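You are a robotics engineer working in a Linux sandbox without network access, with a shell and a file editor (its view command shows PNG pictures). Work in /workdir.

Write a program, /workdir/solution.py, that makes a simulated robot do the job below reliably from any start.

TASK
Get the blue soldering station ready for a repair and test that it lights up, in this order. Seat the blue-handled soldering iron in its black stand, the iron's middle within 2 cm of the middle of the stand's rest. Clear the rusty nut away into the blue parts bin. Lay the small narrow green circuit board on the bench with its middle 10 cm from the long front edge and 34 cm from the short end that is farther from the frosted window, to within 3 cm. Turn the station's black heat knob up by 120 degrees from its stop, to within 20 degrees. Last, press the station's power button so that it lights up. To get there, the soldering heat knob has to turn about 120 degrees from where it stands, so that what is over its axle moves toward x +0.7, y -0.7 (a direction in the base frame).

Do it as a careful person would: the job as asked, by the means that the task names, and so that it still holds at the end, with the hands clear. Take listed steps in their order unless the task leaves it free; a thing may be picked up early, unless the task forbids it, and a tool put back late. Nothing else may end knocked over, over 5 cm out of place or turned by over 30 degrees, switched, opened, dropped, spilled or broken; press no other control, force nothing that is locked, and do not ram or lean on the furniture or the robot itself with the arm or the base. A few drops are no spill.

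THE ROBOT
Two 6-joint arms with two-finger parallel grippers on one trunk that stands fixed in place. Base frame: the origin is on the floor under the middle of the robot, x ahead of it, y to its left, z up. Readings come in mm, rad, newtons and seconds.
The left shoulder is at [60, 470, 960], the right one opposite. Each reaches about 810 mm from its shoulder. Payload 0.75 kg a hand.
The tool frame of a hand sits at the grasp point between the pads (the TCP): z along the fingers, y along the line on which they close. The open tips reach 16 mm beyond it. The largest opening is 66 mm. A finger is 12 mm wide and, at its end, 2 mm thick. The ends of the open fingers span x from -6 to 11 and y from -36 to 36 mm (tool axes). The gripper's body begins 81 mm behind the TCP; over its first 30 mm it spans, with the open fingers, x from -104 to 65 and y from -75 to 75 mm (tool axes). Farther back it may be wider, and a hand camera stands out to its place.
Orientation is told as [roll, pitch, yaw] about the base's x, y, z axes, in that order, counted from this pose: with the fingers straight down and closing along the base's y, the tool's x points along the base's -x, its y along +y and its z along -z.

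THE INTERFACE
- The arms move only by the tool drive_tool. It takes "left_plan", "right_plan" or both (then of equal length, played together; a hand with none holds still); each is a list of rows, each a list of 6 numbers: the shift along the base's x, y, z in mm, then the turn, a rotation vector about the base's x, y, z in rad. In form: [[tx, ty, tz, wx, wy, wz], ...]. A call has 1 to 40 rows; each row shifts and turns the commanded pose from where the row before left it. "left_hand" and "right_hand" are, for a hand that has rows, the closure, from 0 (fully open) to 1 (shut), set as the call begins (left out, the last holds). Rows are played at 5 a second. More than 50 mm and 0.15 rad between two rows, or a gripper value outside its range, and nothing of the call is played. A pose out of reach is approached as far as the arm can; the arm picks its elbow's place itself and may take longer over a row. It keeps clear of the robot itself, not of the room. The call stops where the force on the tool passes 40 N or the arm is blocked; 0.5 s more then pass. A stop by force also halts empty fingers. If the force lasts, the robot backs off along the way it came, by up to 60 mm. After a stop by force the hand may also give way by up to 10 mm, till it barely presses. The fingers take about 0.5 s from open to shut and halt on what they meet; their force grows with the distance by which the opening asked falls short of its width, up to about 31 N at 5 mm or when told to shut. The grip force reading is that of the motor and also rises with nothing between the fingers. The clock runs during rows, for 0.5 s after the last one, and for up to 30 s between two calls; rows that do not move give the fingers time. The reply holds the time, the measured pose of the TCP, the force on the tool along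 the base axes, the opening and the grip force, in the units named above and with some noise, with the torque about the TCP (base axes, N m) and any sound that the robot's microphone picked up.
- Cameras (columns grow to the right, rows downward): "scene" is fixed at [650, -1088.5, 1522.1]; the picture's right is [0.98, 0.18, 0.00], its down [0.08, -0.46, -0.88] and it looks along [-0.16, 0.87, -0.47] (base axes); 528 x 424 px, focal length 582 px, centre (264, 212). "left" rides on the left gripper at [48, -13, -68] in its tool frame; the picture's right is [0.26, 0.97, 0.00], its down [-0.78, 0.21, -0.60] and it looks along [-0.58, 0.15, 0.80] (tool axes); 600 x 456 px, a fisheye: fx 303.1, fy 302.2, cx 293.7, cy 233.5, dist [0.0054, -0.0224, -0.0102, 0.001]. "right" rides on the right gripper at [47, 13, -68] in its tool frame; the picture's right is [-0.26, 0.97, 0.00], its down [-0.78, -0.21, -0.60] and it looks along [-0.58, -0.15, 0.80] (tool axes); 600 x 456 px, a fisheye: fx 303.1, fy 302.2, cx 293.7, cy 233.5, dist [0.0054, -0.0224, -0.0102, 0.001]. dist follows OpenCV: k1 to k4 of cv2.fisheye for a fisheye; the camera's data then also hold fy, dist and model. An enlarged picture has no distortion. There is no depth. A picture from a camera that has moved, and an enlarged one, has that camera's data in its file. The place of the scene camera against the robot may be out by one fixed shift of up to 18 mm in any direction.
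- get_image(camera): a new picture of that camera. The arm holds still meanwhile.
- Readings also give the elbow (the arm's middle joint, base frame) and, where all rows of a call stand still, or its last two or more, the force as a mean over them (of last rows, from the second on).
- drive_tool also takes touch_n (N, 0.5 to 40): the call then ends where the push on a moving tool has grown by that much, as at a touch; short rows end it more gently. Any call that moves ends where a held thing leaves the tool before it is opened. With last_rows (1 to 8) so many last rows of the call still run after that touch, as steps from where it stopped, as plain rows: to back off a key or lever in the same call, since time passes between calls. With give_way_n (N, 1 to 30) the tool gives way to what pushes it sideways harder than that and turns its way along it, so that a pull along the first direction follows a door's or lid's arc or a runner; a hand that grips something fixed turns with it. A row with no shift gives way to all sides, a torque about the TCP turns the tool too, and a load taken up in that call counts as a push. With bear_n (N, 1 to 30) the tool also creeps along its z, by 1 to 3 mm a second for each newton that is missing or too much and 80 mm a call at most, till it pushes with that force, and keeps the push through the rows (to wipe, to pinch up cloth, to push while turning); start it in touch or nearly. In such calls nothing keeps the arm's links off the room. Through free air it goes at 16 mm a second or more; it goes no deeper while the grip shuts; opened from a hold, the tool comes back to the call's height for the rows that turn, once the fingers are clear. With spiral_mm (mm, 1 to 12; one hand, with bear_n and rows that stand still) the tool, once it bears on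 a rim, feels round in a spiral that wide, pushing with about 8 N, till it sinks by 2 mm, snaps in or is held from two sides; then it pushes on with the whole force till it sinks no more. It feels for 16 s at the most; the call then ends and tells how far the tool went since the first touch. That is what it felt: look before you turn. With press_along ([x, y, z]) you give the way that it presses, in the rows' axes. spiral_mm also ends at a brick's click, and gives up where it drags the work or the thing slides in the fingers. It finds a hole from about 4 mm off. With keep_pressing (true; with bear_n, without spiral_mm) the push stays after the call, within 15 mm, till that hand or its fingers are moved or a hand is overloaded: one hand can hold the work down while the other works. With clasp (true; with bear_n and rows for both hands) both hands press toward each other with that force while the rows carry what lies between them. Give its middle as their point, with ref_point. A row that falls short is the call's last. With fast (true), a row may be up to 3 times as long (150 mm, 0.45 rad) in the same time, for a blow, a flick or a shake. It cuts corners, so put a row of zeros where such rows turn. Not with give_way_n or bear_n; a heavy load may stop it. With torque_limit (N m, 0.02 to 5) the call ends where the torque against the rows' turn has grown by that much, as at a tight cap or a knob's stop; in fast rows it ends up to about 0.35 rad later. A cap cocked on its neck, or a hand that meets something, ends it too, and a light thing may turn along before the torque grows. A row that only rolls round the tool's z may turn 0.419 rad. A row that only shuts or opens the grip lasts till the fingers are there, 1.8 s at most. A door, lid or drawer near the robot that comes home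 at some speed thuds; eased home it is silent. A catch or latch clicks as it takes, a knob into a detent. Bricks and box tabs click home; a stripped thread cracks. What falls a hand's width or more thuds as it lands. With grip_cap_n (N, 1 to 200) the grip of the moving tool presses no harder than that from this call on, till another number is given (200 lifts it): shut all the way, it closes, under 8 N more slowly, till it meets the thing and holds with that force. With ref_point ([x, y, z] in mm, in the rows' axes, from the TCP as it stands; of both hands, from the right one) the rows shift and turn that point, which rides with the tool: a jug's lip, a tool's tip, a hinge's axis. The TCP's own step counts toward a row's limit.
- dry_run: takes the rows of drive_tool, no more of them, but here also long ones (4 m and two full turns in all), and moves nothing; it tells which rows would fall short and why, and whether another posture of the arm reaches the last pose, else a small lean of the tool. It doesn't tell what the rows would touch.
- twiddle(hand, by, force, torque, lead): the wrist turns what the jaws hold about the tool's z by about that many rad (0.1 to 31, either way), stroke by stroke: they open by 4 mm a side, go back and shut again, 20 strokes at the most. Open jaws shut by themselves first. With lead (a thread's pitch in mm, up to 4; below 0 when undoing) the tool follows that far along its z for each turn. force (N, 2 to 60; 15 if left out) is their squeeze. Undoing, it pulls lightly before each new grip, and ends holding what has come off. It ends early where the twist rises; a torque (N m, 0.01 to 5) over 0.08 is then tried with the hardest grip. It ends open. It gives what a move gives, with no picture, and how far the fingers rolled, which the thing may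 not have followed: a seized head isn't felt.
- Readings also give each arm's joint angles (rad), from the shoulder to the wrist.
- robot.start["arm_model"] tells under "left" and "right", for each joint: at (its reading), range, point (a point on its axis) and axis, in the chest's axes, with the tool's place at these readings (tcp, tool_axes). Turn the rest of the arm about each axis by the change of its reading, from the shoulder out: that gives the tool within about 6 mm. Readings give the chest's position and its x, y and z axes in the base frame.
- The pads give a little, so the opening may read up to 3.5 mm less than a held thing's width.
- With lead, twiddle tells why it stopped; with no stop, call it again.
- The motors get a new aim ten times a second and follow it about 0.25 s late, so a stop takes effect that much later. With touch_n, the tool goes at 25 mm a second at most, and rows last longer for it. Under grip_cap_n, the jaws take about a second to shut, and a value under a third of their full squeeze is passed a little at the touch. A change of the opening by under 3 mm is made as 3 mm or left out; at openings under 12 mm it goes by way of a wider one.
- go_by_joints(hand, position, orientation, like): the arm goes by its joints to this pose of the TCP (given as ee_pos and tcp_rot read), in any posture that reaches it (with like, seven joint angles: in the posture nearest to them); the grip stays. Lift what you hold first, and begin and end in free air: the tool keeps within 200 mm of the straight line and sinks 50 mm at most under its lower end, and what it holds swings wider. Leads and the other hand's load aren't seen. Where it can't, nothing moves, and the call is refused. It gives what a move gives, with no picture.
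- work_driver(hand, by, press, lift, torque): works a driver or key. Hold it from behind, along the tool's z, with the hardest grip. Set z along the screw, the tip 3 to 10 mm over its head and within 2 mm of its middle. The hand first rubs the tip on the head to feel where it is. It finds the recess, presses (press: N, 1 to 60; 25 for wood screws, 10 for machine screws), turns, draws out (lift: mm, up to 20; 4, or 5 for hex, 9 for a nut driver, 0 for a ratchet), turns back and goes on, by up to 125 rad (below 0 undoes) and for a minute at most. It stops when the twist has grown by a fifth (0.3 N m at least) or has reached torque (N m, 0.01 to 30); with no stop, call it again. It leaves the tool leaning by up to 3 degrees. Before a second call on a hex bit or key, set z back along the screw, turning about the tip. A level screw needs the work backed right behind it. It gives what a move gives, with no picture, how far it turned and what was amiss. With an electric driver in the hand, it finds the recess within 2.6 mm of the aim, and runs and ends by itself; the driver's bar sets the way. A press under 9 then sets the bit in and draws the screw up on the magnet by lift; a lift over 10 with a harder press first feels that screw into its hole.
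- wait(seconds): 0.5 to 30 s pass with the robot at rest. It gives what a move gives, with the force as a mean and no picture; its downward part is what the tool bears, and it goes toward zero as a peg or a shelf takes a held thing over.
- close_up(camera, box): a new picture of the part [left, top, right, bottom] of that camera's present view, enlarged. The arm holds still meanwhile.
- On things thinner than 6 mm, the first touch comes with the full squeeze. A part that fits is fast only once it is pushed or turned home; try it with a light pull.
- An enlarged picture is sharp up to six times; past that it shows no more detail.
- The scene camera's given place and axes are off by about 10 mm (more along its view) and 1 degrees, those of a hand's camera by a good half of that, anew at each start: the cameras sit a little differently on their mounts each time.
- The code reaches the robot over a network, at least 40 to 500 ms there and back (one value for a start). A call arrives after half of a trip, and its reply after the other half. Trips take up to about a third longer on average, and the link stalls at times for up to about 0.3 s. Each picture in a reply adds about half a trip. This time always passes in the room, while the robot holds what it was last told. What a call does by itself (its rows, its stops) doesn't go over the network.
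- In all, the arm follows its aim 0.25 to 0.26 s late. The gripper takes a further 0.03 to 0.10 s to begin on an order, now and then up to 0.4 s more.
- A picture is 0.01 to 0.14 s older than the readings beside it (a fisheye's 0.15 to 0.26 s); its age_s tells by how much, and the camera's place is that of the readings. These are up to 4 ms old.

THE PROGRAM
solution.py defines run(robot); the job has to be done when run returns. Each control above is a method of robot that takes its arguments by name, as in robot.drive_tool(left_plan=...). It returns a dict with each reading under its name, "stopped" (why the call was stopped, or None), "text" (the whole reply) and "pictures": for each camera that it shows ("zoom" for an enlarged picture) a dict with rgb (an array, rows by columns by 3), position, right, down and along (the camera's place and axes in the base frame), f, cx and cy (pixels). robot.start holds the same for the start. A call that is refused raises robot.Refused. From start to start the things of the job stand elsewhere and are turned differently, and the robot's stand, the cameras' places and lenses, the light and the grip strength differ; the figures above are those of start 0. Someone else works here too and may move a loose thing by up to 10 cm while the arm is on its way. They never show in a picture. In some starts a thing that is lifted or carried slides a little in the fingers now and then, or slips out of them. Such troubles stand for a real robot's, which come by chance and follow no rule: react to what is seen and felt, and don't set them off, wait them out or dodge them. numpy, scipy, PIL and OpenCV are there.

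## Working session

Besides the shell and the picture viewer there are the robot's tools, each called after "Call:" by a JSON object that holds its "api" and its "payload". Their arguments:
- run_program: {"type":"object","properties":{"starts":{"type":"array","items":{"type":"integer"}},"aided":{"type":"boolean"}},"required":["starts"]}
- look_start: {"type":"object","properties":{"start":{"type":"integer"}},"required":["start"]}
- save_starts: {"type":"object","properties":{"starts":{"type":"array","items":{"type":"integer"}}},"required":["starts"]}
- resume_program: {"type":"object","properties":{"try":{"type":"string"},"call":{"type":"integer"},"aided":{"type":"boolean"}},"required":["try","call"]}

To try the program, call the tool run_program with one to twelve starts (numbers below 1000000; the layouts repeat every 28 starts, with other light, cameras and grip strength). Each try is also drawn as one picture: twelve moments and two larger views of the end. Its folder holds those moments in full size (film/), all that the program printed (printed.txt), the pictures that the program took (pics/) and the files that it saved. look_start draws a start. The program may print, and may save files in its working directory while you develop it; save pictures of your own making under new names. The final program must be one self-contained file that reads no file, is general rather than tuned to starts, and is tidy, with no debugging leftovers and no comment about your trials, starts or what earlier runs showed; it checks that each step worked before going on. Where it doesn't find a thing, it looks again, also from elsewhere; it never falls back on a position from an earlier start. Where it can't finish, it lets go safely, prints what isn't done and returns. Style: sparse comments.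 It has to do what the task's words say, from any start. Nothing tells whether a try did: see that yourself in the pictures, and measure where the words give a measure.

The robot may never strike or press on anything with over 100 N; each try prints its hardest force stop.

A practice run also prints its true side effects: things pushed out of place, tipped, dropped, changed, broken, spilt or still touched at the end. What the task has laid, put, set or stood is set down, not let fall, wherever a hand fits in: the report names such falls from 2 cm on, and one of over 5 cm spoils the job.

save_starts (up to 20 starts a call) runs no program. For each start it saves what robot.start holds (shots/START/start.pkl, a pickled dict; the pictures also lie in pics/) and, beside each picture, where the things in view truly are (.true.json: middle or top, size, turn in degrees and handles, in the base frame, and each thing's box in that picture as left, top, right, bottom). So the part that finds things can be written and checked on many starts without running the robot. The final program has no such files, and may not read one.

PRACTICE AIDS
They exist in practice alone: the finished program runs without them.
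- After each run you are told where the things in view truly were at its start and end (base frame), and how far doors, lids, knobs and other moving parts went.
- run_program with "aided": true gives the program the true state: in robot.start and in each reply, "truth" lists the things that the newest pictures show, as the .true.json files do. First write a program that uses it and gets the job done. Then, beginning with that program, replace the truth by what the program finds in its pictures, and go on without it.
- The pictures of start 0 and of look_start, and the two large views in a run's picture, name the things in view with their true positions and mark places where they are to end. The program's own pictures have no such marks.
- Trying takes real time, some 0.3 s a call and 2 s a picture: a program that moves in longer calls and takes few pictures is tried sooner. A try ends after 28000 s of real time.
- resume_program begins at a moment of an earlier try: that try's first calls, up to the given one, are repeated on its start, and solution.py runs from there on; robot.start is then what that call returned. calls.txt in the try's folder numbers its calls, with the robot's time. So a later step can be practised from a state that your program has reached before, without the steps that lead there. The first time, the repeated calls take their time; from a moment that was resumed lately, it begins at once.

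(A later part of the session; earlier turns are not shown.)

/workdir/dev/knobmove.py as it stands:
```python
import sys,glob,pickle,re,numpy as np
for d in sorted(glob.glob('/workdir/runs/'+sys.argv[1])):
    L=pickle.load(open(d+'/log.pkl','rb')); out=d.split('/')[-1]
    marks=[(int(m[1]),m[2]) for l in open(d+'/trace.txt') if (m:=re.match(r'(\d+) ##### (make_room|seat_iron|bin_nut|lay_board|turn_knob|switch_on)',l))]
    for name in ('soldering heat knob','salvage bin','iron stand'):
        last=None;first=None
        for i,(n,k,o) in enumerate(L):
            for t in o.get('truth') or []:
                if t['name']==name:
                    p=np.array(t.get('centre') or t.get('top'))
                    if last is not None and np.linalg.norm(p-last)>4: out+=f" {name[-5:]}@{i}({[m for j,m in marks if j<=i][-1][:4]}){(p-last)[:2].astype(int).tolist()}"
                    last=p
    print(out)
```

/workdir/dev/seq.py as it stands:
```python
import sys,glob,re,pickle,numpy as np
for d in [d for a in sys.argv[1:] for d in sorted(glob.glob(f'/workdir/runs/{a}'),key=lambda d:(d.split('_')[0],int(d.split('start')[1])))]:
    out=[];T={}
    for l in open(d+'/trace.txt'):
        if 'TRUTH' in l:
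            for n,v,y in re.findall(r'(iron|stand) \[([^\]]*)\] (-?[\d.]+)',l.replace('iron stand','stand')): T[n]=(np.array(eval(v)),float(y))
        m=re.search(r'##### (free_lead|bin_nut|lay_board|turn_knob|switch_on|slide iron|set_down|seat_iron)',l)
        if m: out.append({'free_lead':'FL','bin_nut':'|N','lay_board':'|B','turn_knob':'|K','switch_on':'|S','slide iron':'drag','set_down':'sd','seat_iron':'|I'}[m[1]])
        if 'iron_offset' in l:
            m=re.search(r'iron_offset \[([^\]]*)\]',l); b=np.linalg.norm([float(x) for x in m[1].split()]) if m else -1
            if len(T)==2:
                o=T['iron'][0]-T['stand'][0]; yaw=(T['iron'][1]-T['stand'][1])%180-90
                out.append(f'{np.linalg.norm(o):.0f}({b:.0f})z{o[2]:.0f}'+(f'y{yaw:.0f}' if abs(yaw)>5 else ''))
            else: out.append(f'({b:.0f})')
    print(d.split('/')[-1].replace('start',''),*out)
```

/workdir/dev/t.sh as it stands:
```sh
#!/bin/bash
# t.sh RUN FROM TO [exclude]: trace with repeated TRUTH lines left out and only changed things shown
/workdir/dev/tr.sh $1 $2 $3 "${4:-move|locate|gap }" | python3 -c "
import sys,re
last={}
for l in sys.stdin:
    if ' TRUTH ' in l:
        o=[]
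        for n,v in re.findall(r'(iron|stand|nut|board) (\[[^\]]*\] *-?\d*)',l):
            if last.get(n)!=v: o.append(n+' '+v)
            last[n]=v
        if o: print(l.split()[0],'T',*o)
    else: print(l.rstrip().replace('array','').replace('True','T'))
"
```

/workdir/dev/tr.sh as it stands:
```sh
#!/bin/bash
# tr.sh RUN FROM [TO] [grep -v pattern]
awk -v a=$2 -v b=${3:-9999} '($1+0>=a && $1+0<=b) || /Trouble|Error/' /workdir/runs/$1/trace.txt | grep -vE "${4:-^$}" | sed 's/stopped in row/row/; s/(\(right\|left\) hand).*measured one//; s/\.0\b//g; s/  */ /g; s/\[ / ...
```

```bash
cd /workdir; python3 dev/seq.py '028*'; python3 dev/knobmove.py '028*'; dev/t.sh 028_start130 85 260 'locate R|move R [0-9][0-9] at|gap 66|find (bin|stand|iron|cboard)' | cut -c1-170
```

```text
028_104 227(227)z-20y-72 |I 12(13)z9 |N 12(12)z9 |B 12(14)z9 |K 12(13)z9 |S 12(12)z9
028_112 sd 197(195)z-20y-27 |I 10(10)z5 |N 10(10)z5 |B 9(10)z5 |K 9(13)z5 |S 9(11)z5
028_114 sd 278(278)z-20y89 sd 278(278)z-20y89 |I 210(211)z-20y85 14(12)z6 |N 14(12)z6 |B 14(12)z6 |K 14(13)z6 |S 14(13)z6
028_115 sd 212(210)z-20y18 |I 16(15)z12y8 |N 16(15)z12y8 |B 16(15)z12y8 |K 16(19)z12y8 16(15)z12y8 |S 16(15)z12y8
028_119 sd 196(194)z-20y-9 |I sd 212(210)z-20y-15 14(12)z5 |N 14(12)z5 |B 14(12)z5 |K 14(12)z5 |S 14(12)z5
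028_120 sd 268(266)z-20y72 |I 9(10)z5 |N 9(10)z5 |B 9(11)z5 |K 9(10)z5 |S 9(10)z5
028_122 |I 184(182)z-20y-79 9(10)z5 |N 9(9)z5 |B 9(10)z5 |K 10(10)z5 |S 10(9)z5
028_125 sd 252(251)z-20y34 |I 14(12)z6 |N 14(13)z6 |B 14(14)z6 |K 14(14)z6 |S 14(15)z6
028_127 sd 232(231)z-20 |I 9(9)z5 |N 9(9)z5 |B 9(10)z5 |K 9(9)z5 |S 9(9)z5
028_129 206(205)z-20y-37 |I 15(13)z7 15(14)z8 15(13)z8 |N 15(13)z8 15(14)z8 |B 15(13)z8 |K 15(13)z8 |S 15(14)z8
028_130 sd 282(281)z-20y87 |I 13(15)z6 |N sd 13(16)z5
028_134 sd 210(209)z-20y-49 |I 14(12)z5 |N 14(12)z5 |B 14(12)z5 |K 14(12)z5 |S 14(12)z5
028_start104 stand@42(make)[6, -29] stand@72(seat)[-5, -4]
028_start112 stand@76(seat)[5, 0]
028_start114 stand@125(seat)[2, 7] stand@133(seat)[-5, -4]
028_start115
028_start119
028_start120
028_start122 stand@73(seat)[-3, -3]
028_start125
028_start127 stand@74(seat)[4, -2]
028_start129 stand@40(make)[-15, -28]
028_start130 stand@107(bin_)[-2, -7] stand@128(bin_)[-3, 14]
028_start134
85 move R 9 at [388 -59 1091] err [-0.3 -0 -4.1] F [5 6 7] gap 65.9
86 T iron [451,-23,937] -133 stand [459,-15,931] -42 nut [434,105,906] -65 board [615,-278,903] 16
86 locate R T [-1.1 0.1 -0.1] [0.1 0.2 0.1]
87 move R 10 at [464 -142 1144] err [-0.2 -1.1 -0.1] F [19 17 13] gap 65.9
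88 locate R T [-0.8 0.3 -0.7] [-0.1 0.3 0 ]
89 move R 22 at [489 -82 1094] err [-0.6 -0.7 1 ] F [-16 -15 -8] gap 65.9
90 locate R T [1.1 -0.8 -0.4] [-0.4 -0.8 -0.3]
91 move R 11 at [373 18 1095] err [-1.3 0.2 1.4] F [15 24 11] gap 65.9
92 locate R T [0.6 -0.7 0 ] [-0.1 -0 -0 ]
92 find nut T [12 180.3 6 ] yaw 21 q 0.56 seen 1.00 moved [0.5 0.2 0 ]
92 find cboard T [410.2 36.4 3.5] yaw 61 q 0.77 seen 1.00 moved [-0.2 -0.4 0 ]
92 iron_offset [-13.4 1 5.7] strayed 2 ('q 0.84','dir',([-10 ,0 ,-0.9]))
92 ##### uncover_board
92 ##### bin_nut
92 nut_way cost 0.1 gap 46 z [0 0 -10] x [-9.3 -3.6 0 ]
92 nut_way cost 9 gap 46 z [1 6.3 -7.7] x [1.2 7.6 6.4]
92 nut_way cost 0.1 gap 46 z [0 0 -10] x [-9.3 -3.6 0 ]
93 gap 46 -> 45.9 0
94 move R 27 at [350 -425 1144] err [0.1 -1.5 -1.4] F [13 3 7] gap 65.9
95 move L 24 at [442 104 959] err [-1.2 0.5 -0.3] F [-15 15 -3] gap 45.9
96 T nut [435,55,906] -63
96 locate L T [0.8 -0.5 1.3] [-0.1 -0.1 -0.2]
96 find nut T [81.6 180.1 10.5] yaw -85 q 0.50 seen 1.00 FALLEN moved [69.6 -0.2 4.5]
96 nut_way cost 94.8 gap 33 z [3.1 2.3 -9.2] x [0.9 9.6 2.6]
97 gap 33 -> 32.9 0.3
98 move L 31 at [463 56 960] err [-0.9 -0.5 0.6] F [14 -18 2] gap 32.9
99 locate L T [-1 -0.8 0.1] [0.3 -0.1 -0 ]
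99 find nut T [92.8 199.6 10.5] yaw 100 q 0.50 seen 1.00 FALLEN moved [11.2 19.5 0 ]
99 nut_way cost 105.4 gap 46 z [3.6 -1.4 -9.2] x [-3.4 9 -2.6]
100 gap 46 -> 45.9 0.1
101 move L 13 at [500 77 962] err [1 -0.4 -1.1] F [-3 2 3] gap 45.9
102 locate L T [-0.7 -0.3 0.7] [-0.2 0.3 0.2]
102 find nut T [82.3 209.9 10.5] yaw 55 q 0.50 seen 1.00 FALLEN moved [-10.5 10.3 0 ]
102 nut_way cost 76.9 gap 46 z [4.7 0.7 -8.8] x [6.2 6.8 3.9]
103 move L 24 at [484 93 960] err [0.2 0.2 2 ] F [2 -1 5] gap 45.9
104 locate L T [-0.5 0.6 -0.4] [0.3 -0.4 -0.2]
104 find nut T [85.6 207.6 10.5] yaw 55 q 0.50 seen 1.00 FALLEN moved [3.3 -2.3 0 ]
105 move L 4 at [495 79 934] err [0.5 -1.4 -0.9] F [-12 10 0] gap 45.9
106 move L 4 at [502 75 922] err [0.7 -1 2.8] F [-16 13 1] gap 45.9
107 gap 0 -> 0 22.5
108 gap 46 -> 45.9 0.1
109 move L 6 at [489 87 961] err [-0.1 -2 -0.5] F [15 -13 -2] gap 45.9
109 ##### hunt nut
110 move L 37 at [427 83 1074] err [0.8 -1 -0.5] F [-15 16 -11] gap 45.9
111 T iron [448,-30,936] -133 stand [457,-22,931] -41
111 locate L T [1.3 -0.5 0.1] [-0.3 0.3 -0.1]
111 find nut T [45.3 146 10.5] yaw 49 q 0.82 seen 1.00 FALLEN moved [-40.3 -61.6 0 ]
111 nut_way cost 2.7 gap 46 z [1.2 0.8 -9.9] x [-8.2 -5.5 -1.4]
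112 move L 9 at [435 58 961] err [-0 -0.5 -2.2] F [-11 15 -2] gap 45.9
113 locate L T [0.9 -0 0.8] [-0.1 -0.2 -0.1]
113 find nut T [45.1 144.2 10.5] yaw -79 q 0.78 seen 1.00 FALLEN moved [-0.2 -1.8 0 ]
113 nut_way cost 5.8 gap 33 z [1.4 0.3 -9.9] x [-1.9 9.8 0 ]
114 gap 33 -> 32.7 0.1
115 move L 29 at [428 56 964] err [0 -0.8 0.6] F [7 -8 -2] gap 32.7
116 locate L T [-1.1 -0.2 -0.2] [0.4 0 0 ]
116 find nut T [45.9 147.9 10.5] yaw -115 q 0.63 seen 1.00 FALLEN moved [0.8 3.7 0 ]
116 nut_way cost 6.1 gap 33 z [1.8 0.7 -9.8] x [-3.9 -9.1 -1.4]
117 move L 36 at [435 65 965] err [0.5 0.3 1.4] F [17 -20 3] gap 32.7
118 locate L T [0.3 0.8 -0.1] [-0.3 -0.2 -0.1]
118 find nut T [47 143.1 10.5] yaw -9 q 0.75 seen 1.00 FALLEN moved [1.1 -4.9 0 ]
118 nut_way cost 0.3 gap 46 z [1.4 -0.2 -9.9] x [-9.8 1.5 -1.4]
119 gap 46 -> 45.9 0
120 move L 20 at [436 56 964] err [0.8 -0.8 0.6] F [-15 17 -6] gap 45.9
121 locate L T [0.5 -0.9 0.2] [0.1 0.3 0.1]
121 find nut T [44.9 145.9 10.5] yaw -86 q 0.78 seen 1.00 FALLEN moved [-2.1 2.8 0 ]
121 nut_way cost 5.6 gap 33 z [1.4 0.1 -9.9] x [-0.8 10 0 ]
121 nut_way cost 10.6 gap 33 z [0.7 4 -9.1] x [1.7 9 4.1]
121 nut_way cost 10.6 gap 33 z [0.7 4 -9.1] x [1.7 9 4.1]
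122 gap 33 -> 32.9 0
123 move L 33 at [350 422 1148] err [0.4 -1.4 2.7] F [14 -2 7] gap 45.9
125 move R 40 calls 2 at [417 45 960] err [0.6 1.7 3.4] F [-8 -15 -3] gap 32.9
126 T iron [450,-32,936] -129
126 locate R T [-1.7 -1.6 -1.1] [-0.2 0.8 0.1]
126 find nut T [49.5 145.3 10.5] yaw 172 q 0.75 seen 1.00 FALLEN moved [4.6 -0.6 0 ]
126 nut_way cost 11.5 gap 46 z [-1 2.9 -9.5] x [-9.9 1 1.3]
127 gap 46 -> 45.9 0.1
129 move R 51 calls 2 at [435 35 964] err [-1.1 -0.7 0.8] F [-19 -22 -6] gap 45.9
130 T iron [448,-19,936] -124 stand [454,-8,931] -37
130 locate R T [2 0.1 0.9] [-0.3 -0.5 -0.2]
130 find nut T [49.5 145.8 10.5] yaw 162 q 0.79 seen 1.00 FALLEN moved [0.1 0.5 0 ]
131 move R 4 at [438 42 936] err [-1.2 -1.4 -1.3] F [-3 -5 3] gap 45.9
133 move R 4 calls 2 at [442 50 923] err [1.2 1.5 2.9] F [-18 -25 -2] gap 45.9
134 gap 0 -> 20.5 32.2
134 ##### stow
134 snared False near 71 gate 0
135 move R 6 at [434 36 960] err [-1.4 -2.3 -5.8] F [8 10 -5] gap 20.2
135 ##### set_down
136 move R 12 at [351 -20 951] err [-0.5 -0.9 -1.1] F [13 18 -0] gap 20.2
137 T nut [345,-15,932] -62
137 locate R T [-1.9 -2.6 -1.3] [-0.3 0.3 -0.2]
138 move R 2 at [350 -19 937] err [-1.3 0 0.7] F [0 2 6] gap 20.2
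139 move R 4 at [352 -20 924] err [0.2 -0.4 2.9] F [-1 -2 8] gap 20.2
140 gap 36 -> 36.2 0.1
141 move R 6 at [341 -31 964] err [-3.5 0 -0 ] F [2 1 -8] gap 36.2
141 ##### review
141 ##### scan
143 move R 33 at [417 -169 1092] err [-0.1 0.6 -6.8] F [-8 -6 -8] gap 65.9
144 T nut [347,-12,906] -62
144 locate R T [0.6 3.1 -0.1] [0.8 -0.4 0.5]
145 move R 12 at [298 -50 1100] err [1 -0.1 0.5] F [-6 -12 -6] gap 65.9
146 locate R T [1.1 0 -0.2] [0.1 -0.1 -0.1]
147 move R 9 at [387 -59 1095] err [-1.8 -0.3 -0.1] F [-0 1 -5] gap 65.9
148 locate R T [-1 0.3 0.1] [0.1 0.3 0.1]
149 move R 10 at [464 -141 1145] err [-0.6 -0.2 0.4] F [21 18 13] gap 65.9
150 locate R T [-0.8 0.3 -0.5] [0 0.3 0.1]
151 move R 22 at [489 -82 1093] err [-0.5 -0.8 0.1] F [-16 -16 -9] gap 65.9
152 locate R T [1 -0.9 -0.4] [-0.5 -0.7 -0.4]
153 move R 11 at [372 18 1093] err [-2.9 0.2 -0.5] F [16 23 10] gap 65.9
154 locate R T [0.4 -0.5 0 ] [-0 -0 0.1]
154 find nut T [33.8 34.9 10.5] yaw 104 q 0.74 seen 1.00 FALLEN moved [-1.6 -0 -1.9]
154 find cboard T [410.7 36.2 3.5] yaw 62 q 0.78 seen 1.00 moved [0.4 -0.2 0 ]
154 iron_offset [-14.9 -1.1 4.7] strayed 10 ('q 0.86','dir',([-10 ,-0.5,-0.8]))
154 nut_way cost 1.1 gap 46 z [0.4 -1.3 -9.9] x [2.5 -9.6 1.4]
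154 nut_way cost 0.9 gap 46 z [0 0 -10] x [2.6 -9.7 0 ]
154 nut_way cost 1.1 gap 46 z [0.4 -1.3 -9.9] x [2.5 -9.6 1.4]
155 move R 27 at [350 -423 1144] err [-0.1 0.1 -0.6] F [13 3 7] gap 65.9
156 move L 28 at [357 -4 964] err [-0.4 -2.1 1.8] F [-11 17 -4] gap 45.9
157 locate L T [0.3 2.1 0.1] [-0.1 -0.1 0.2]
157 find nut T [33.7 35.3 10.5] yaw 44 q 0.70 seen 1.00 FALLEN moved [-0.1 0.5 0 ]
157 nut_way cost 0.4 gap 46 z [1 1 -9.9] x [-7.1 -6.9 -1.4]
158 move L 18 at [349 -12 964] err [0.4 -0.6 0.7] F [-4 7 1] gap 45.9
159 locate L T [1.4 -0.7 0.2] [-0.3 -0.1 -0.2]
159 find nut T [32.9 33.9 10.5] yaw -14 q 0.75 seen 1.00 FALLEN moved [-0.7 -1.4 0 ]
159 nut_way cost 0.5 gap 46 z [1.4 -0.3 -9.9] x [-9.6 2.4 -1.4]
160 move L 17 at [348 -12 965] err [-0.7 -1.9 1.5] F [5 -9 -2] gap 45.9
161 locate L T [-1.6 0.5 -0.5] [0.2 0.3 0 ]
161 find nut T [30.4 36.1 10.5] yaw -75 q 0.75 seen 1.00 FALLEN moved [-2.6 2.2 0 ]
161 nut_way cost 1.2 gap 46 z [0.4 -1.3 -9.9] x [2.6 -9.5 1.4]
162 move L 31 at [357 0 964] err [1.7 -1 1.2] F [-6 7 -0] gap 45.9
163 locate L T [0.1 0.5 -0.1] [0.1 -0.2 0 ]
163 find nut T [33.2 35.3 10.5] yaw 221 q 0.69 seen 1.00 FALLEN moved [2.8 -0.8 0 ]
163 nut_way cost 0.3 gap 46 z [1 0.9 -9.9] x [-7.4 -6.5 -1.4]
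164 move L 18 at [349 -13 964] err [0.9 -2.3 0.1] F [4 -5 5] gap 45.9
165 locate L T [1.1 -1 0.2] [-0.3 -0.1 -0 ]
165 find nut T [32.4 34.7 10.5] yaw 99 q 0.83 seen 1.00 FALLEN moved [-0.8 -0.7 0 ]
165 nut_way cost 1 gap 46 z [0.2 -1.4 -9.9] x [1.7 -9.8 1.4]
166 move L 17 at [356 -2 964] err [-1.1 -0.3 1.9] F [7 -11 -2] gap 45.9
167 locate L T [-1.4 0.9 -0.3] [0.2 -0 0 ]
167 find nut T [33.3 35.3 10.5] yaw 42 q 0.71 seen 1.00 FALLEN moved [0.9 0.7 0 ]
167 nut_way cost 0.4 gap 46 z [1 0.9 -9.9] x [-7.4 -6.6 -1.4]
168 move L 17 at [348 -12 967] err [0.1 -0.8 3 ] F [9 -16 1] gap 45.9
169 locate L T [1 -0.6 -0.3] [-0.2 0 -0 ]
169 find nut T [32.2 34.3 10.5] yaw -10 q 0.76 seen 1.00 FALLEN moved [-1.1 -1 0 ]
169 nut_way cost 0.5 gap 46 z [1.4 -0.2 -9.9] x [-9.8 1.6 -1.4]
170 move L 15 at [348 -10 965] err [0.1 -1 1.4] F [15 -24 3] gap 45.9
171 locate L T [-0.8 -0.1 0 ] [0.3 0.3 0 ]
171 find nut T [30.5 36.1 10.5] yaw -74 q 0.74 seen 1.00 FALLEN moved [-1.7 1.8 0 ]
171 nut_way cost 1.2 gap 46 z [0.4 -1.3 -9.9] x [2.8 -9.5 1.4]
171 nut_way cost 0.9 gap 46 z [0 0 -10] x [2.9 -9.6 0 ]
171 nut_way cost 0.9 gap 46 z [0 0 -10] x [2.9 -9.6 0 ]
172 gap 46 -> 45.9 0.1
173 move L 36 at [351 422 1146] err [0.6 -0.6 0.9] F [12 -2 7] gap 45.9
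174 move R 27 at [349 -4 965] err [-3.3 0.8 1.3] F [-11 -19 -3] gap 45.9
175 locate R T [-0.1 0.7 1.3] [0.5 0.5 0.1]
175 find nut T [33 34.8 10.5] yaw -16 q 0.72 seen 1.00 FALLEN moved [2.5 -1.3 0 ]
175 nut_way cost 0.2 gap 46 z [0 0 -10] x [-9.6 2.7 0 ]
176 move R 31 at [351 -16 963] err [-1.4 -0.8 -0.4] F [4 5 -5] gap 45.9
177 locate R T [0.1 -1.9 -0.6] [-1 -0.1 0 ]
177 find nut T [31.5 36.8 10.5] yaw -74 q 0.73 seen 1.00 FALLEN moved [-1.5 2 0 ]
177 nut_way cost 0.9 gap 46 z [0 0 -10] x [2.9 -9.6 0 ]
178 move R 31 at [350 -4 961] err [-2.6 1.6 -2.4] F [3 5 3] gap 45.9
179 locate R T [-0.2 2.2 0.7] [0.9 0.2 -0 ]
179 find nut T [32.5 35 10.5] yaw -16 q 0.72 seen 1.00 FALLEN moved [1.1 -1.8 0 ]
179 nut_way cost 0.2 gap 46 z [0 0 -10] x [-9.6 2.7 0 ]
180 move R 31 at [353 -15 963] err [0.1 0.2 -0.8] F [11 19 0] gap 45.9
181 locate R T [0.3 -2 -0.5] [-0.9 -0.2 0.1]
181 find nut T [32.1 37.2 10.5] yaw -77 q 0.74 seen 1.00 FALLEN moved [-0.4 2.2 0 ]
181 nut_way cost 0.8 gap 46 z [0 0 -10] x [2.3 -9.7 0 ]
182 move R 30 at [351 -4 965] err [-2.5 1.2 1.5] F [-15 -24 -7] gap 45.9
183 locate R T [0 2 0.7] [1 0.1 -0.1]
183 find nut T [32.7 34.8 10.5] yaw 165 q 0.72 seen 1.00 FALLEN moved [0.6 -2.4 0 ]
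183 nut_way cost 0.2 gap 46 z [0 0 -10] x [-9.7 2.6 0 ]
184 move R 30 at [352 -16 964] err [-0.4 -1 0.4] F [10 15 -1] gap 45.9
185 locate R T [-0.1 -1.8 -0.7] [-1 -0.1 0 ]
185 find nut T [31.6 36.6 10.5] yaw 101 q 0.73 seen 1.00 FALLEN moved [-1.1 1.8 0 ]
185 nut_way cost 0.8 gap 46 z [0 0 -10] x [1.9 -9.8 0 ]
186 move R 30 at [352 -5 964] err [-1.7 1.1 0.4] F [-1 -2 2] gap 45.9
187 locate R T [0.1 1.8 0.7] [1 0.2 -0 ]
187 find nut T [33 34.8 10.5] yaw -15 q 0.72 seen 1.00 FALLEN moved [1.4 -1.8 0 ]
187 nut_way cost 0.2 gap 46 z [0 0 -10] x [-9.7 2.5 0 ]
188 move R 30 at [352 -16 962] err [-0.4 -0 -1.2] F [6 11 -2] gap 45.9
189 locate R T [-0 -2 -0.6] [-0.9 -0.1 0.1]
189 find nut T [31.9 36.6 10.5] yaw -76 q 0.75 seen 1.00 FALLEN moved [-1.1 1.8 0 ]
189 nut_way cost 1.1 gap 46 z [0.4 -1.3 -9.9] x [2.5 -9.6 1.4]
189 nut_way cost 0.9 gap 46 z [0 0 -10] x [2.5 -9.7 0 ]
189 nut_way cost 1.1 gap 46 z [0.4 -1.3 -9.9] x [2.5 -9.6 1.4]
190 move R 36 at [350 -423 1144] err [-0.2 -0.5 -0.6] F [13 4 7] gap 45.9
191 move L 27 at [358 -1 962] err [0.9 -1.5 -0.1] F [-13 21 -4] gap 45.9
192 locate L T [-0.2 0.4 0.1] [0.1 -0.2 0.1]
192 find nut T [33 36.4 10.5] yaw 172 q 0.71 seen 1.00 FALLEN moved [1.1 -0.2 0 ]
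192 nut_way cost 0.4 gap 46 z [1.4 -0.2 -9.9] x [-9.8 1.3 -1.4]
193 move L 29 at [350 -9 964] err [0.4 -0.6 0.8] F [15 -24 4] gap 45.9
194 locate L T [-0 -0.3 -0.3] [-0 0.2 -0.1]
194 find nut T [30.5 36.7 10.5] yaw 47 q 0.81 seen 1.00 FALLEN moved [-2.5 0.3 0 ]
194 nut_way cost 0.4 gap 46 z [0.9 1 -9.9] x [-6.7 -7.3 -1.4]
195 move L 16 at [347 -9 964] err [-0.3 -0.6 0.8] F [-11 24 -6] gap 45.9
196 locate L T [0.9 -0.4 0.9] [-0.2 -0.3 -0 ]
196 find nut T [32.1 34 10.5] yaw -17 q 0.76 seen 1.00 FALLEN moved [1.5 -2.8 0 ]
196 nut_way cost 0.5 gap 46 z [1.3 -0.4 -9.9] x [-9.5 2.8 -1.4]
197 move L 18 at [348 -10 965] err [-0.1 -0.5 1.1] F [14 -25 4] gap 45.9
198 locate L T [-0.9 0.3 -0.8] [0.1 0.3 0 ]
198 find nut T [30.6 36 10.5] yaw -68 q 0.74 seen 1.00 FALLEN moved [-1.5 2 0 ]
198 nut_way cost 1.3 gap 46 z [0.5 -1.3 -9.9] x [3.8 -9.2 1.4]
199 move L 33 at [355 1 963] err [0.7 -1.2 1.1] F [-7 8 -2] gap 45.9
200 locate L T [0.2 0.6 -0.1] [0.2 -0.2 -0 ]
200 find nut T [33.5 35.5 10.5] yaw 42 q 0.69 seen 1.00 FALLEN moved [2.9 -0.4 0 ]
200 nut_way cost 0.4 gap 46 z [1 0.9 -9.9] x [-7.3 -6.7 -1.4]
201 move L 20 at [348 -12 965] err [0.1 -1 1.6] F [-11 23 -7] gap 45.9
202 locate L T [1 -1.1 0.2] [-0.4 -0.1 0.1]
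202 find nut T [32.7 34.2 10.5] yaw -12 q 0.76 seen 1.00 FALLEN moved [-0.8 -1.4 0 ]
202 nut_way cost 0.5 gap 46 z [1.4 -0.3 -9.9] x [-9.7 2 -1.4]
203 move L 16 at [348 -10 966] err [0.1 -0.9 2.1] F [-1 2 -8] gap 45.9
204 locate L T [-1.3 0.5 -0.3] [0.3 0.2 -0.1]
204 find nut T [30.5 36.1 10.5] yaw -73 q 0.74 seen 1.00 FALLEN moved [-2.1 2 0 ]
204 nut_way cost 1.2 gap 46 z [0.4 -1.3 -9.9] x [2.9 -9.5 1.4]
205 move L 31 at [355 0 963] err [0 -1.3 1 ] F [1 -1 2] gap 45.9
206 locate L T [-0 0.6 0.2] [0.1 -0.1 0 ]
206 find nut T [33.9 35.6 10.5] yaw 168 q 0.72 seen 1.00 FALLEN moved [3.3 -0.5 0 ]
206 nut_way cost 0.5 gap 46 z [1.4 -0.3 -9.9] x [-9.7 1.9 -1.4]
206 nut_way cost 0.2 gap 46 z [0 0 -10] x [-9.8 1.9 0 ]
206 nut_way cost 0.2 gap 46 z [0 0 -10] x [-9.8 1.9 0 ]
207 move L 35 at [350 422 1149] err [-0.1 -0.7 3.5] F [12 -3 6] gap 45.9
208 move R 27 at [352 -15 966] err [-1.9 0.3 2.2] F [-9 -16 -3] gap 45.9
209 locate R T [-0.1 0.2 0.1] [-0.1 0 -0.1]
209 find nut T [32.1 37 10.5] yaw 104 q 0.74 seen 1.00 FALLEN moved [-1.8 1.4 0 ]
209 nut_way cost 0.9 gap 46 z [0 0 -10] x [2.5 -9.7 0 ]
210 move R 30 at [352 -6 964] err [-2 -0.1 0.3] F [-11 -20 -4] gap 45.9
211 locate R T [0 2 0.7] [0.9 0.1 0 ]
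211 find nut T [33.2 34.7 10.5] yaw -21 q 0.72 seen 1.00 FALLEN moved [1.1 -2.3 0 ]
211 nut_way cost 0.3 gap 46 z [0 0 -10] x [-9.4 3.5 0 ]
212 move R 32 at [351 -16 963] err [-1 0.1 -0.9] F [4 8 -4] gap 45.9
213 locate R T [-0 -2.2 -0.6] [-0.9 -0.1 0.1]
213 find nut T [32 37.3 10.5] yaw -126 q 0.65 seen 1.00 FALLEN moved [-1.2 2.6 0 ]
213 nut_way cost 0.1 gap 46 z [0 0 -10] x [-5.9 -8.1 0 ]
214 move R 20 at [355 -9 963] err [-1.1 -0.4 -0.2] F [-15 -24 -7] gap 45.9
215 locate R T [1.5 0.5 1.3] [0.8 -0 0.1]
215 find nut T [33.5 35 10.5] yaw -81 q 0.73 seen 1.00 FALLEN moved [1.4 -2.3 0 ]
215 nut_way cost 0.8 gap 46 z [0 0 -10] x [1.6 -9.9 0 ]
216 move R 14 at [351 -8 960] err [-2.2 -0.2 -3.6] F [2 3 4] gap 45.9
217 locate R T [-1.4 1.4 -0.8] [0.2 0.2 -0.2]
217 find nut T [33.5 35 10.5] yaw 218 q 0.81 seen 1.00 FALLEN moved [0 0 0]
217 nut_way cost 0 gap 46 z [0 0 -10] x [-7.9 -6.2 0 ]
218 move R 17 at [354 -13 962] err [-1.4 -0.2 -1.3] F [3 5 -5] gap 45.9
219 locate R T [0.7 -1.3 -0.1] [-0.3 -0.4 0.1]
219 find nut T [32.5 35.5 10.5] yaw 157 q 0.78 seen 1.00 FALLEN moved [-1 0.5 0 ]
219 nut_way cost 0.3 gap 46 z [0 0 -10] x [-9.2 3.9 0 ]
220 move R 17 at [350 -15 961] err [-2 -0.3 -2.1] F [2 3 -5] gap 45.9
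221 locate R T [-0.9 -1 -0.5] [-0.5 0 -0.1]
221 find nut T [31.9 36.8 10.5] yaw 96 q 0.72 seen 1.00 FALLEN moved [-0.5 1.3 0 ]
221 nut_way cost 0.7 gap 46 z [0 0 -10] x [1.1 -9.9 0 ]
222 move R 31 at [351 -5 962] err [-3.2 1.1 -1.1] F [-11 -17 -3] gap 45.9
223 locate R T [0.3 2.2 0.7] [0.8 0.3 -0.1]
223 find nut T [32.6 34.8 10.5] yaw -10 q 0.74 seen 1.00 FALLEN moved [0.7 -1.9 0 ]
223 nut_way cost 0.5 gap 46 z [1.4 -0.2 -9.9] x [-9.8 1.6 -1.4]
223 nut_way cost 0.2 gap 46 z [0 0 -10] x [-9.9 1.6 0 ]
223 nut_way cost 0.5 gap 46 z [1.4 -0.2 -9.9] x [-9.8 1.6 -1.4]
224 move R 35 at [347 -423 1142] err [-2.6 -0.3 -2.6] F [9 2 4] gap 45.9
225 move L 28 at [348 -11 965] err [-0.1 -2.1 1.7] F [-8 13 -2] gap 45.9
226 locate L T [-0.1 -0.8 -0.1] [-0.1 0.1 0 ]
226 find nut T [30.3 36.2 10.5] yaw -83 q 0.73 seen 1.00 FALLEN moved [-2.3 1.4 0 ]
226 nut_way cost 1 gap 46 z [0.2 -1.4 -9.9] x [1.2 -9.8 1.4]
227 move L 28 at [358 -0 964] err [1.1 -0.9 1.9] F [4 -5 6] gap 45.9
228 locate L T [0.1 0.7 0.2] [-0 -0.2 0 ]
228 find nut T [32.4 36 10.5] yaw 168 q 0.70 seen 1.00 FALLEN moved [2 -0.3 0 ]
228 nut_way cost 0.5 gap 46 z [1.4 -0.3 -9.9] x [-9.7 2 -1.4]
229 move L 28 at [349 -9 966] err [0.1 -0.6 2.2] F [14 -20 4] gap 45.9
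230 locate L T [-0.1 -0.9 -0.2] [0.1 0.3 -0.1]
230 find nut T [30.4 36.4 10.5] yaw 104 q 0.73 seen 1.00 FALLEN moved [-2 0.4 0 ]
230 nut_way cost 1.1 gap 46 z [0.3 -1.3 -9.9] x [2.4 -9.6 1.4]
231 move L 30 at [356 0 964] err [-0.4 -1.3 1.6] F [3 -7 5] gap 45.9
232 locate L T [0.4 0.7 0.1] [0.1 -0.3 0.2]
232 find nut T [33.7 35.7 10.5] yaw 43 q 0.70 seen 1.00 FALLEN moved [3.3 -0.7 0 ]
232 nut_way cost 0.4 gap 46 z [1 1 -9.9] x [-7.2 -6.8 -1.4]
233 move L 18 at [349 -12 965] err [-0.1 -0.8 1.5] F [-11 24 -7] gap 45.9
234 locate L T [1.2 -1 0.1] [-0.3 -0 -0.1]
234 find nut T [32.6 33.9 10.5] yaw -18 q 0.75 seen 1.00 FALLEN moved [-1.1 -1.7 0 ]
234 nut_way cost 0.5 gap 46 z [1.3 -0.4 -9.9] x [-9.4 3 -1.4]
235 move L 17 at [348 -10 965] err [-0.5 -0.6 1.6] F [14 -24 4] gap 45.9
236 locate L T [-1.6 0.1 -0.6] [0.3 0.2 -0 ]
236 find nut T [31 37.1 10.5] yaw -133 q 0.78 seen 1.00 FALLEN moved [-1.6 3.1 0 ]
236 nut_way cost 0.4 gap 46 z [0.9 1 -9.9] x [-6.7 -7.2 -1.4]
237 move L 18 at [347 -10 966] err [-0.8 -0.9 2.2] F [-11 23 -6] gap 45.9
238 locate L T [1.3 -0.3 0.6] [-0.2 -0.2 -0.1]
238 find nut T [32.8 34.7 10.5] yaw -82 q 0.84 seen 1.00 FALLEN moved [1.9 -2.4 0 ]
238 nut_way cost 1 gap 46 z [0.2 -1.4 -9.9] x [1.4 -9.8 1.4]
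239 move L 16 at [357 -3 964] err [0.1 -0.9 1.6] F [4 -6 6] gap 45.9
240 locate L T [-1 0.8 -0.2] [0.2 -0 0.2]
240 find nut T [33.7 35.8 10.5] yaw 220 q 0.70 seen 1.00 FALLEN moved [0.8 1.1 0 ]
240 nut_way cost 0.3 gap 46 z [1.1 0.9 -9.9] x [-7.5 -6.5 -1.4]
240 nut_way cost 0 gap 46 z [0 0 -10] x [-7.6 -6.5 0 ]
240 nut_way cost 0 gap 46 z [0 0 -10] x [-7.6 -6.5 0 ]
241 move L 36 at [350 423 1147] err [-0.3 -0.2 1.8] F [12 -4 6] gap 45.9
242 move R 27 at [355 -12 963] err [-1.1 -0 -0.2] F [-13 -21 -4] gap 45.9
243 locate R T [0.3 -1.1 0 ] [-0.3 -0.2 0.1]
243 find nut T [32.6 35.5 10.5] yaw 150 q 0.74 seen 1.00 FALLEN moved [-1.1 -0.3 0 ]
243 nut_way cost 0.4 gap 46 z [0 0 -10] x [-8.7 5 0 ]
244 move R 20 at [351 -15 961] err [-1.2 -0.1 -2.7] F [8 13 -3] gap 45.9
245 locate R T [-0.5 -1.2 -0.4] [-0.4 0.2 -0.1]
245 find nut T [32.2 36.9 10.5] yaw 99 q 0.73 seen 1.00 FALLEN moved [-0.4 1.4 0 ]
245 nut_way cost 0.8 gap 46 z [0 0 -10] x [1.6 -9.9 0 ]
246 move R 33 at [353 -5 963] err [-1.5 1 -0.8] F [-16 -24 -6] gap 45.9
247 locate R T [0.2 2.4 0.4] [0.8 0.1 -0.1]
247 find nut T [33 35 10.5] yaw 38 q 0.78 seen 1.00 FALLEN moved [0.8 -1.9 0 ]
247 nut_way cost 0 gap 46 z [0 0 -10] x [-7.9 -6.2 0 ]
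248 move R 17 at [355 -11 962] err [0.3 1 -1.9] F [17 27 4] gap 45.9
249 locate R T [0.5 -1.3 -0.1] [-0.4 -0.3 0.1]
249 find nut T [32.7 35.4 10.5] yaw -20 q 0.79 seen 1.00 FALLEN moved [-0.3 0.4 0 ]
249 nut_way cost 0.3 gap 46 z [0 0 -10] x [-9.4 3.4 0 ]
250 move R 17 at [351 -16 961] err [-1.5 -0.5 -2.6] F [2 4 -6] gap 45.9
251 locate R T [-0.9 -0.8 -0.5] [-0.6 -0 0 ]
251 find nut T [31.6 36.8 10.5] yaw -71 q 0.76 seen 1.00 FALLEN moved [-1.1 1.4 0 ]
251 nut_way cost 0.9 gap 46 z [0 0 -10] x [3.3 -9.4 0 ]
252 move R 33 at [350 -5 962] err [-2.8 0.4 -1.8] F [-13 -22 -4] gap 45.9
253 locate R T [0.3 2.2 0.6] [0.9 0.4 -0.1]
253 find nut T [32.7 35.1 10.5] yaw 167 q 0.71 seen 1.00 FALLEN moved [1.1 -1.7 0 ]
253 nut_way cost 0.2 gap 46 z [0 0 -10] x [-9.8 2.2 0 ]
254 move R 31 at [352 -14 960] err [-0.8 1.3 -3.4] F [13 21 0] gap 45.9
255 locate R T [-0 -1.9 0.2] [-1 -0.2 0.1]
255 find nut T [31.6 36.9 10.5] yaw 106 q 0.75 seen 1.00 FALLEN moved [-1.1 1.8 0 ]
255 nut_way cost 0.9 gap 46 z [0 0 -10] x [2.9 -9.6 0 ]
256 move R 31 at [350 -4 961] err [-3.6 1.5 -2.9] F [5 8 5] gap 45.9
257 locate R T [0.1 2 0.1] [0.9 0.2 -0 ]
257 find nut T [32.8 34.6 10.5] yaw 161 q 0.72 seen 1.00 FALLEN moved [1.2 -2.3 0 ]
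258 move R 35 at [348 -423 1143] err [-2.4 0.2 -2.3] F [13 3 9] gap 45.9
```

View /workdir/runs/028_start130/film.png

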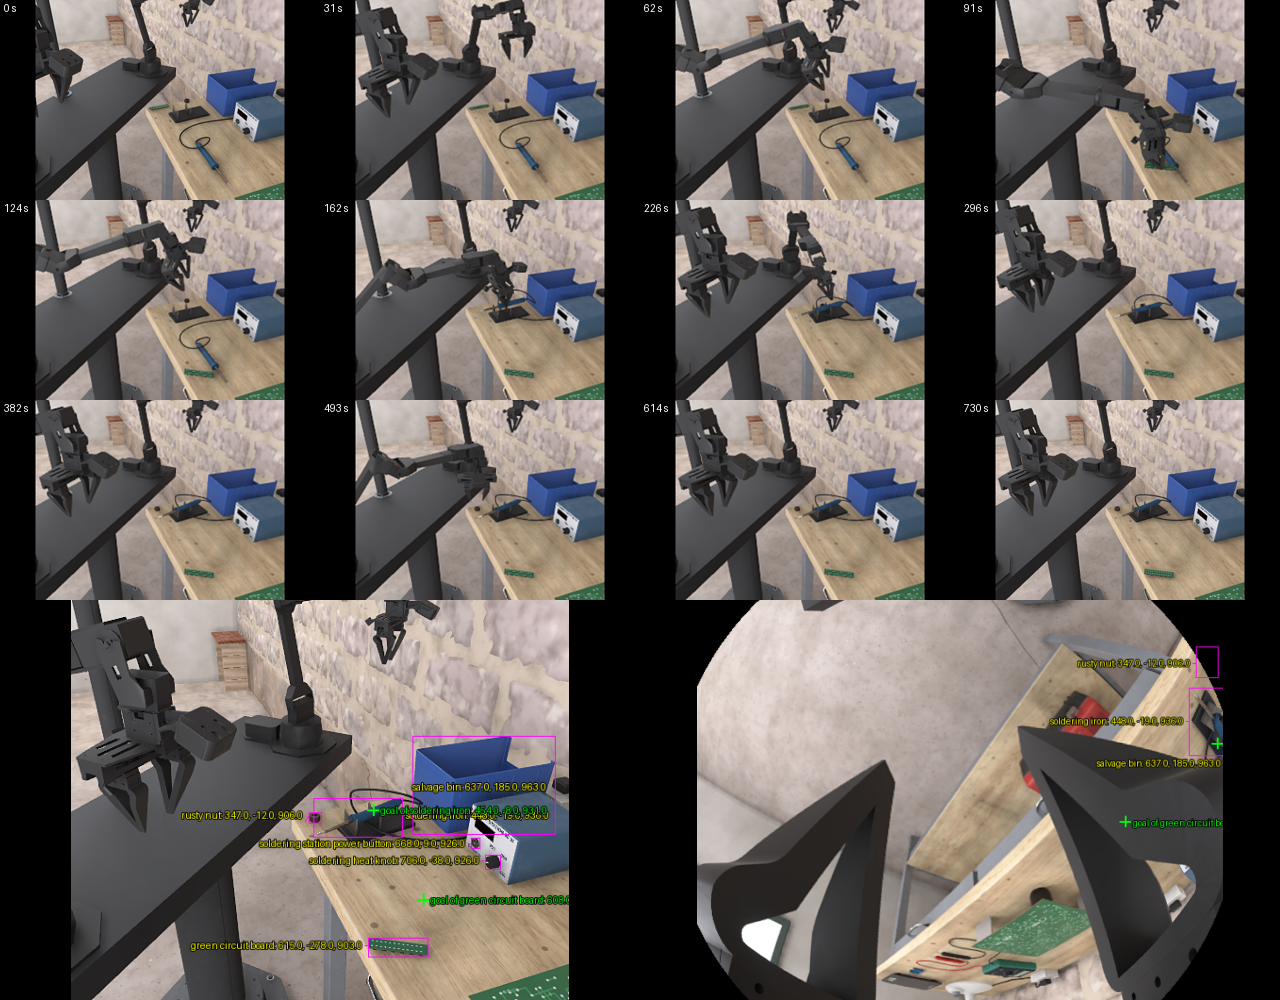

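```bash
cd /workdir; grep -l FALLEN runs/*/trace.txt | while read f; do echo $f $(grep -c FALLEN $f) $(grep FALLEN $f | head -2 | cut -c1-90); done; sed -n '/^class Thing/,/^def settled/p;/^def plan_grid/,/^def find_bench/p' src/c_things.py; python3 dev/pics.py 028_start130 96 99 104 111 113 159
```

```text
runs/021_start16/trace.txt 5 118 find nut True [ 55.5 187.4 10.5] yaw 142 q 0.69 seen 1.00 FALLEN moved [-2.5 1.5 4. 120 find nut True [ 55.6 186.7 10.5] yaw 113 q 0.61 seen 1.00 FALLEN moved [ 0.1 -0.7 0.
runs/022_start3/trace.txt 2 156 find nut True [ 46.3 179. 10.5] yaw -98 q 0.59 seen 1.00 FALLEN moved [-1.9 3.8 4. 158 find nut True [ 47.1 176.9 10.5] yaw -105 q 0.64 seen 1.00 FALLEN moved [ 0.7 -2.1 0
runs/023_start16/trace.txt 2 123 find nut True [ 57. 187.4 10.5] yaw 91 q 0.55 seen 1.00 FALLEN moved [-1.9 1.7 4.5 125 find nut True [ 57. 187.4 10.5] yaw 91 q 0.55 seen 1.00 FALLEN moved [0. 0. 0.]
runs/024_start37/trace.txt 2 95 find nut True [ 57.5 155.2 10.5] yaw 13 q 0.36 seen 1.00 FALLEN moved [-7. 4.9 4.5] 97 find nut True [ 64.7 152.6 10.5] yaw 190 q 0.70 seen 1.00 FALLEN moved [ 7.2 -2.6 0.
runs/024_start61/trace.txt 8 227 find nut True [101.5 75.4 10.5] yaw 90 q 0.50 seen 1.00 FALLEN moved [ -29.5 -317. 230 find nut True [108.4 117.7 10.5] yaw 73 q 0.50 seen 1.00 FALLEN moved [ 6.9 42.3 0.
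runs/026_start72/trace.txt 5 164 find nut True [ 40.3 180.4 10.5] yaw -108 q 0.50 seen 1.00 FALLEN moved [-1.2 2.8 4 166 find nut True [ 39.7 180. 10.5] yaw -114 q 0.53 seen 1.00 FALLEN moved [-0.6 -0.3 0
runs/028_start130/trace.txt 60 96 find nut True [ 81.6 180.1 10.5] yaw -85 q 0.50 seen 1.00 FALLEN moved [69.6 -0.2 4.5 99 find nut True [ 92.8 199.6 10.5] yaw 100 q 0.50 seen 1.00 FALLEN moved [11.2 19.5 0.
class Thing:
    def __init__(self, shape, p, R, score=0.0, quality=0.0, seen=0.0):
        self.shape, self.p, self.R = shape, np.asarray(p, float), R
        self.score, self.quality, self.seen = score, quality, seen

    def world(self, X):
        return self.p + np.asarray(X) @ self.R.T

    def held_by(self, p, R):
        return Thing(self.shape, p + R @ self.p, R @ self.R)


def evidence(view, scores):
    return (sum(view.colours[name] * np.float32(score) for name, score in scores.items()) * view.seen).astype(np.float32)


class Cutout:
    """A view's evidence for a shape, redrawn without distortion around the place where it is expected."""

    def __init__(self, view, shape, centre):
        distance, size = np.linalg.norm(centre - view.p), shape.detail
        z = (centre - view.p) / distance
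        x = unit(np.cross(view.R[:, 1], z))
        reach = np.tan(min(np.arcsin(min((1.1 * shape.radius + 15) / distance, 1)), 1.1))
        self.p, self.R, self.f, self.size = view.p, np.c_[x, np.cross(z, x), z], size / 2 / reach, size
        self.weight = (distance / self.f) ** 2 * 200 / max(distance, 120)
        grid = (np.arange(size) - size / 2) / self.f
        px = view.pixel(view.p + np.dstack(np.meshgrid(grid, grid, [1.0])) @ self.R.T).astype(np.float32)
        layers = [evidence(view, scores) for scores in shape.scores] + [view.seen.astype(np.float32)]
        *self.layers, self.seen = [cv2.remap(layer, px, None, cv2.INTER_LINEAR) for layer in layers]

    def draw(self, shape, p, R):
        label = np.zeros((self.size, self.size), np.uint8)
        for layer, part in shape.parts:
            X = (part @ R.T + p - self.p) @ self.R
            px = X[:, :2] / np.maximum(X[:, 2:], 10) * self.f + self.size / 2
            cv2.fillConvexPoly(label, cv2.convexHull((px * 16).astype(np.int32)), layer, shift=4)
        return label

    def score(self, shape, p, R):
        label = self.draw(shape, p, R)
        return self.weight * sum(layer[label == k + 1].sum() for k, layer in enumerate(self.layers))


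def fit(guess, views, moves=None, first_step=8.0):
    """Shift and turn a thing till its outline fits the views. Each move is a shift and a turn, for about 1 mm."""
    shape = guess.shape
    if moves is None:
        spin = 1.5 / shape.radius * UP
        moves = [[*guess.R[:, 0], 0, 0, 0], [*guess.R[:, 1], 0, 0, 0], [*np.cross(guess.R @ shape.middle, spin), *spin]]
    moves = np.array(moves, float)
    cutouts = [Cutout(view, shape, guess.world(shape.middle)) for view in views]
    cutouts = [c for c in cutouts if c.seen[c.draw(shape, guess.p, guess.R) > 0].any()]

    def pose(x):
        return guess.p + x @ moves[:, :3], Rotation.from_rotvec(x @ moves[:, 3:]).as_matrix() @ guess.R

    def score(x):
        return sum(c.score(shape, *pose(x)) for c in cutouts)

    x, step = np.zeros(len(moves)), first_step
    best, ways = score(x), [np.array(w) for w in itertools.product((-1, 0, 1), repeat=len(moves)) if 0 < np.abs(w).sum() < 3]
    for _ in range(40):
        before = best
        for way in ways:
            value = score(x + step * way)
            if value > best:
                best, x = value, x + step * way
        step /= 1 if best > before else 2
        if step < 0.4:
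            break
    if first_step > 2 and np.abs(x).max() > 6:
        # Scores can be compared only where the cutouts are centred on the things.
        return fit(Thing(shape, *pose(x)), views, moves, 2.0)
    shown = [(c, c.seen[c.draw(shape, *pose(x)) > 0]) for c in cutouts]
    area = sum(c.weight * seen.sum() for c, seen in shown)
    return Thing(shape, *pose(x), best, best / (area + 1e-6), max([seen.mean() for _, seen in shown if seen.size], default=0))


def settled(iron, views):
def plan_grid(cell, height):
    axes = [MAP_ORIGIN[i] + np.arange(0, MAP_SIZE[i], cell) for i in (0, 1)]
    return np.dstack(np.meshgrid(*axes, [height]))


def search(shape, views, allowed, height, tries=3):
    """The best fit among the places where the plan view at that height resembles the shape's footprint."""
    cell = 2 if shape.radius < 100 else 4
    X = plan_grid(cell, TOP + height)
    votes = sum(view.sample(evidence(view, shape.scores[0]), X) for view in views)
    plan = (votes / (0.3 + sum(view.sample(view.seen, X) * 1.0 for view in views))).astype(np.float32)
    back, front, side = shape.footprint
    length = (front - back) / 2
    span = np.arange(-(n := int(np.hypot(length, side) + 14) // cell), n + 1) * cell
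    yaws, maps = np.arange(0, np.pi, np.pi / 24 if shape.sides < 6 else np.pi), []
    for yaw in yaws:
        local = np.abs(np.dstack(np.meshgrid(span, span)) @ rz(yaw)[:2, :2]) - [length, side]
        inner, ring = local.max(2) <= 0, (local.max(2) > 3) & (local.max(2) < 13)
        maps.append(cv2.filter2D(plan + 1, -1, inner / inner.sum() - 0.8 * ring / ring.sum()))
    strength, found = np.max(maps, 0) * allowed(X), []
    for _ in range(tries):
        at = np.unravel_index(strength.argmax(), strength.shape)
        if strength[at] < 0.3:
            break
        yaw = yaws[np.argmax([m[at] for m in maps])]
        turned = [rz(yaw + 2 * np.pi * k / shape.turns) for k in range(shape.turns)] + [rz(yaw + np.pi / 6)] * (len(yaws) == 1)
        fits = [fit(Thing(shape, [*(X[at] - R @ shape.middle)[:2], TOP + shape.height], R), views) for R in turned]
        best = max(fits, key=lambda thing: thing.score)
        found.append((best.quality + strength[at], best))
        if found[-1][0] > 1.9:
            break
        strength[np.linalg.norm(X - X[at], axis=2) < length + 10] = 0
    return max(found, key=lambda pair: pair[0], default=(0, None))[1]


def find_bench(views, station):
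```

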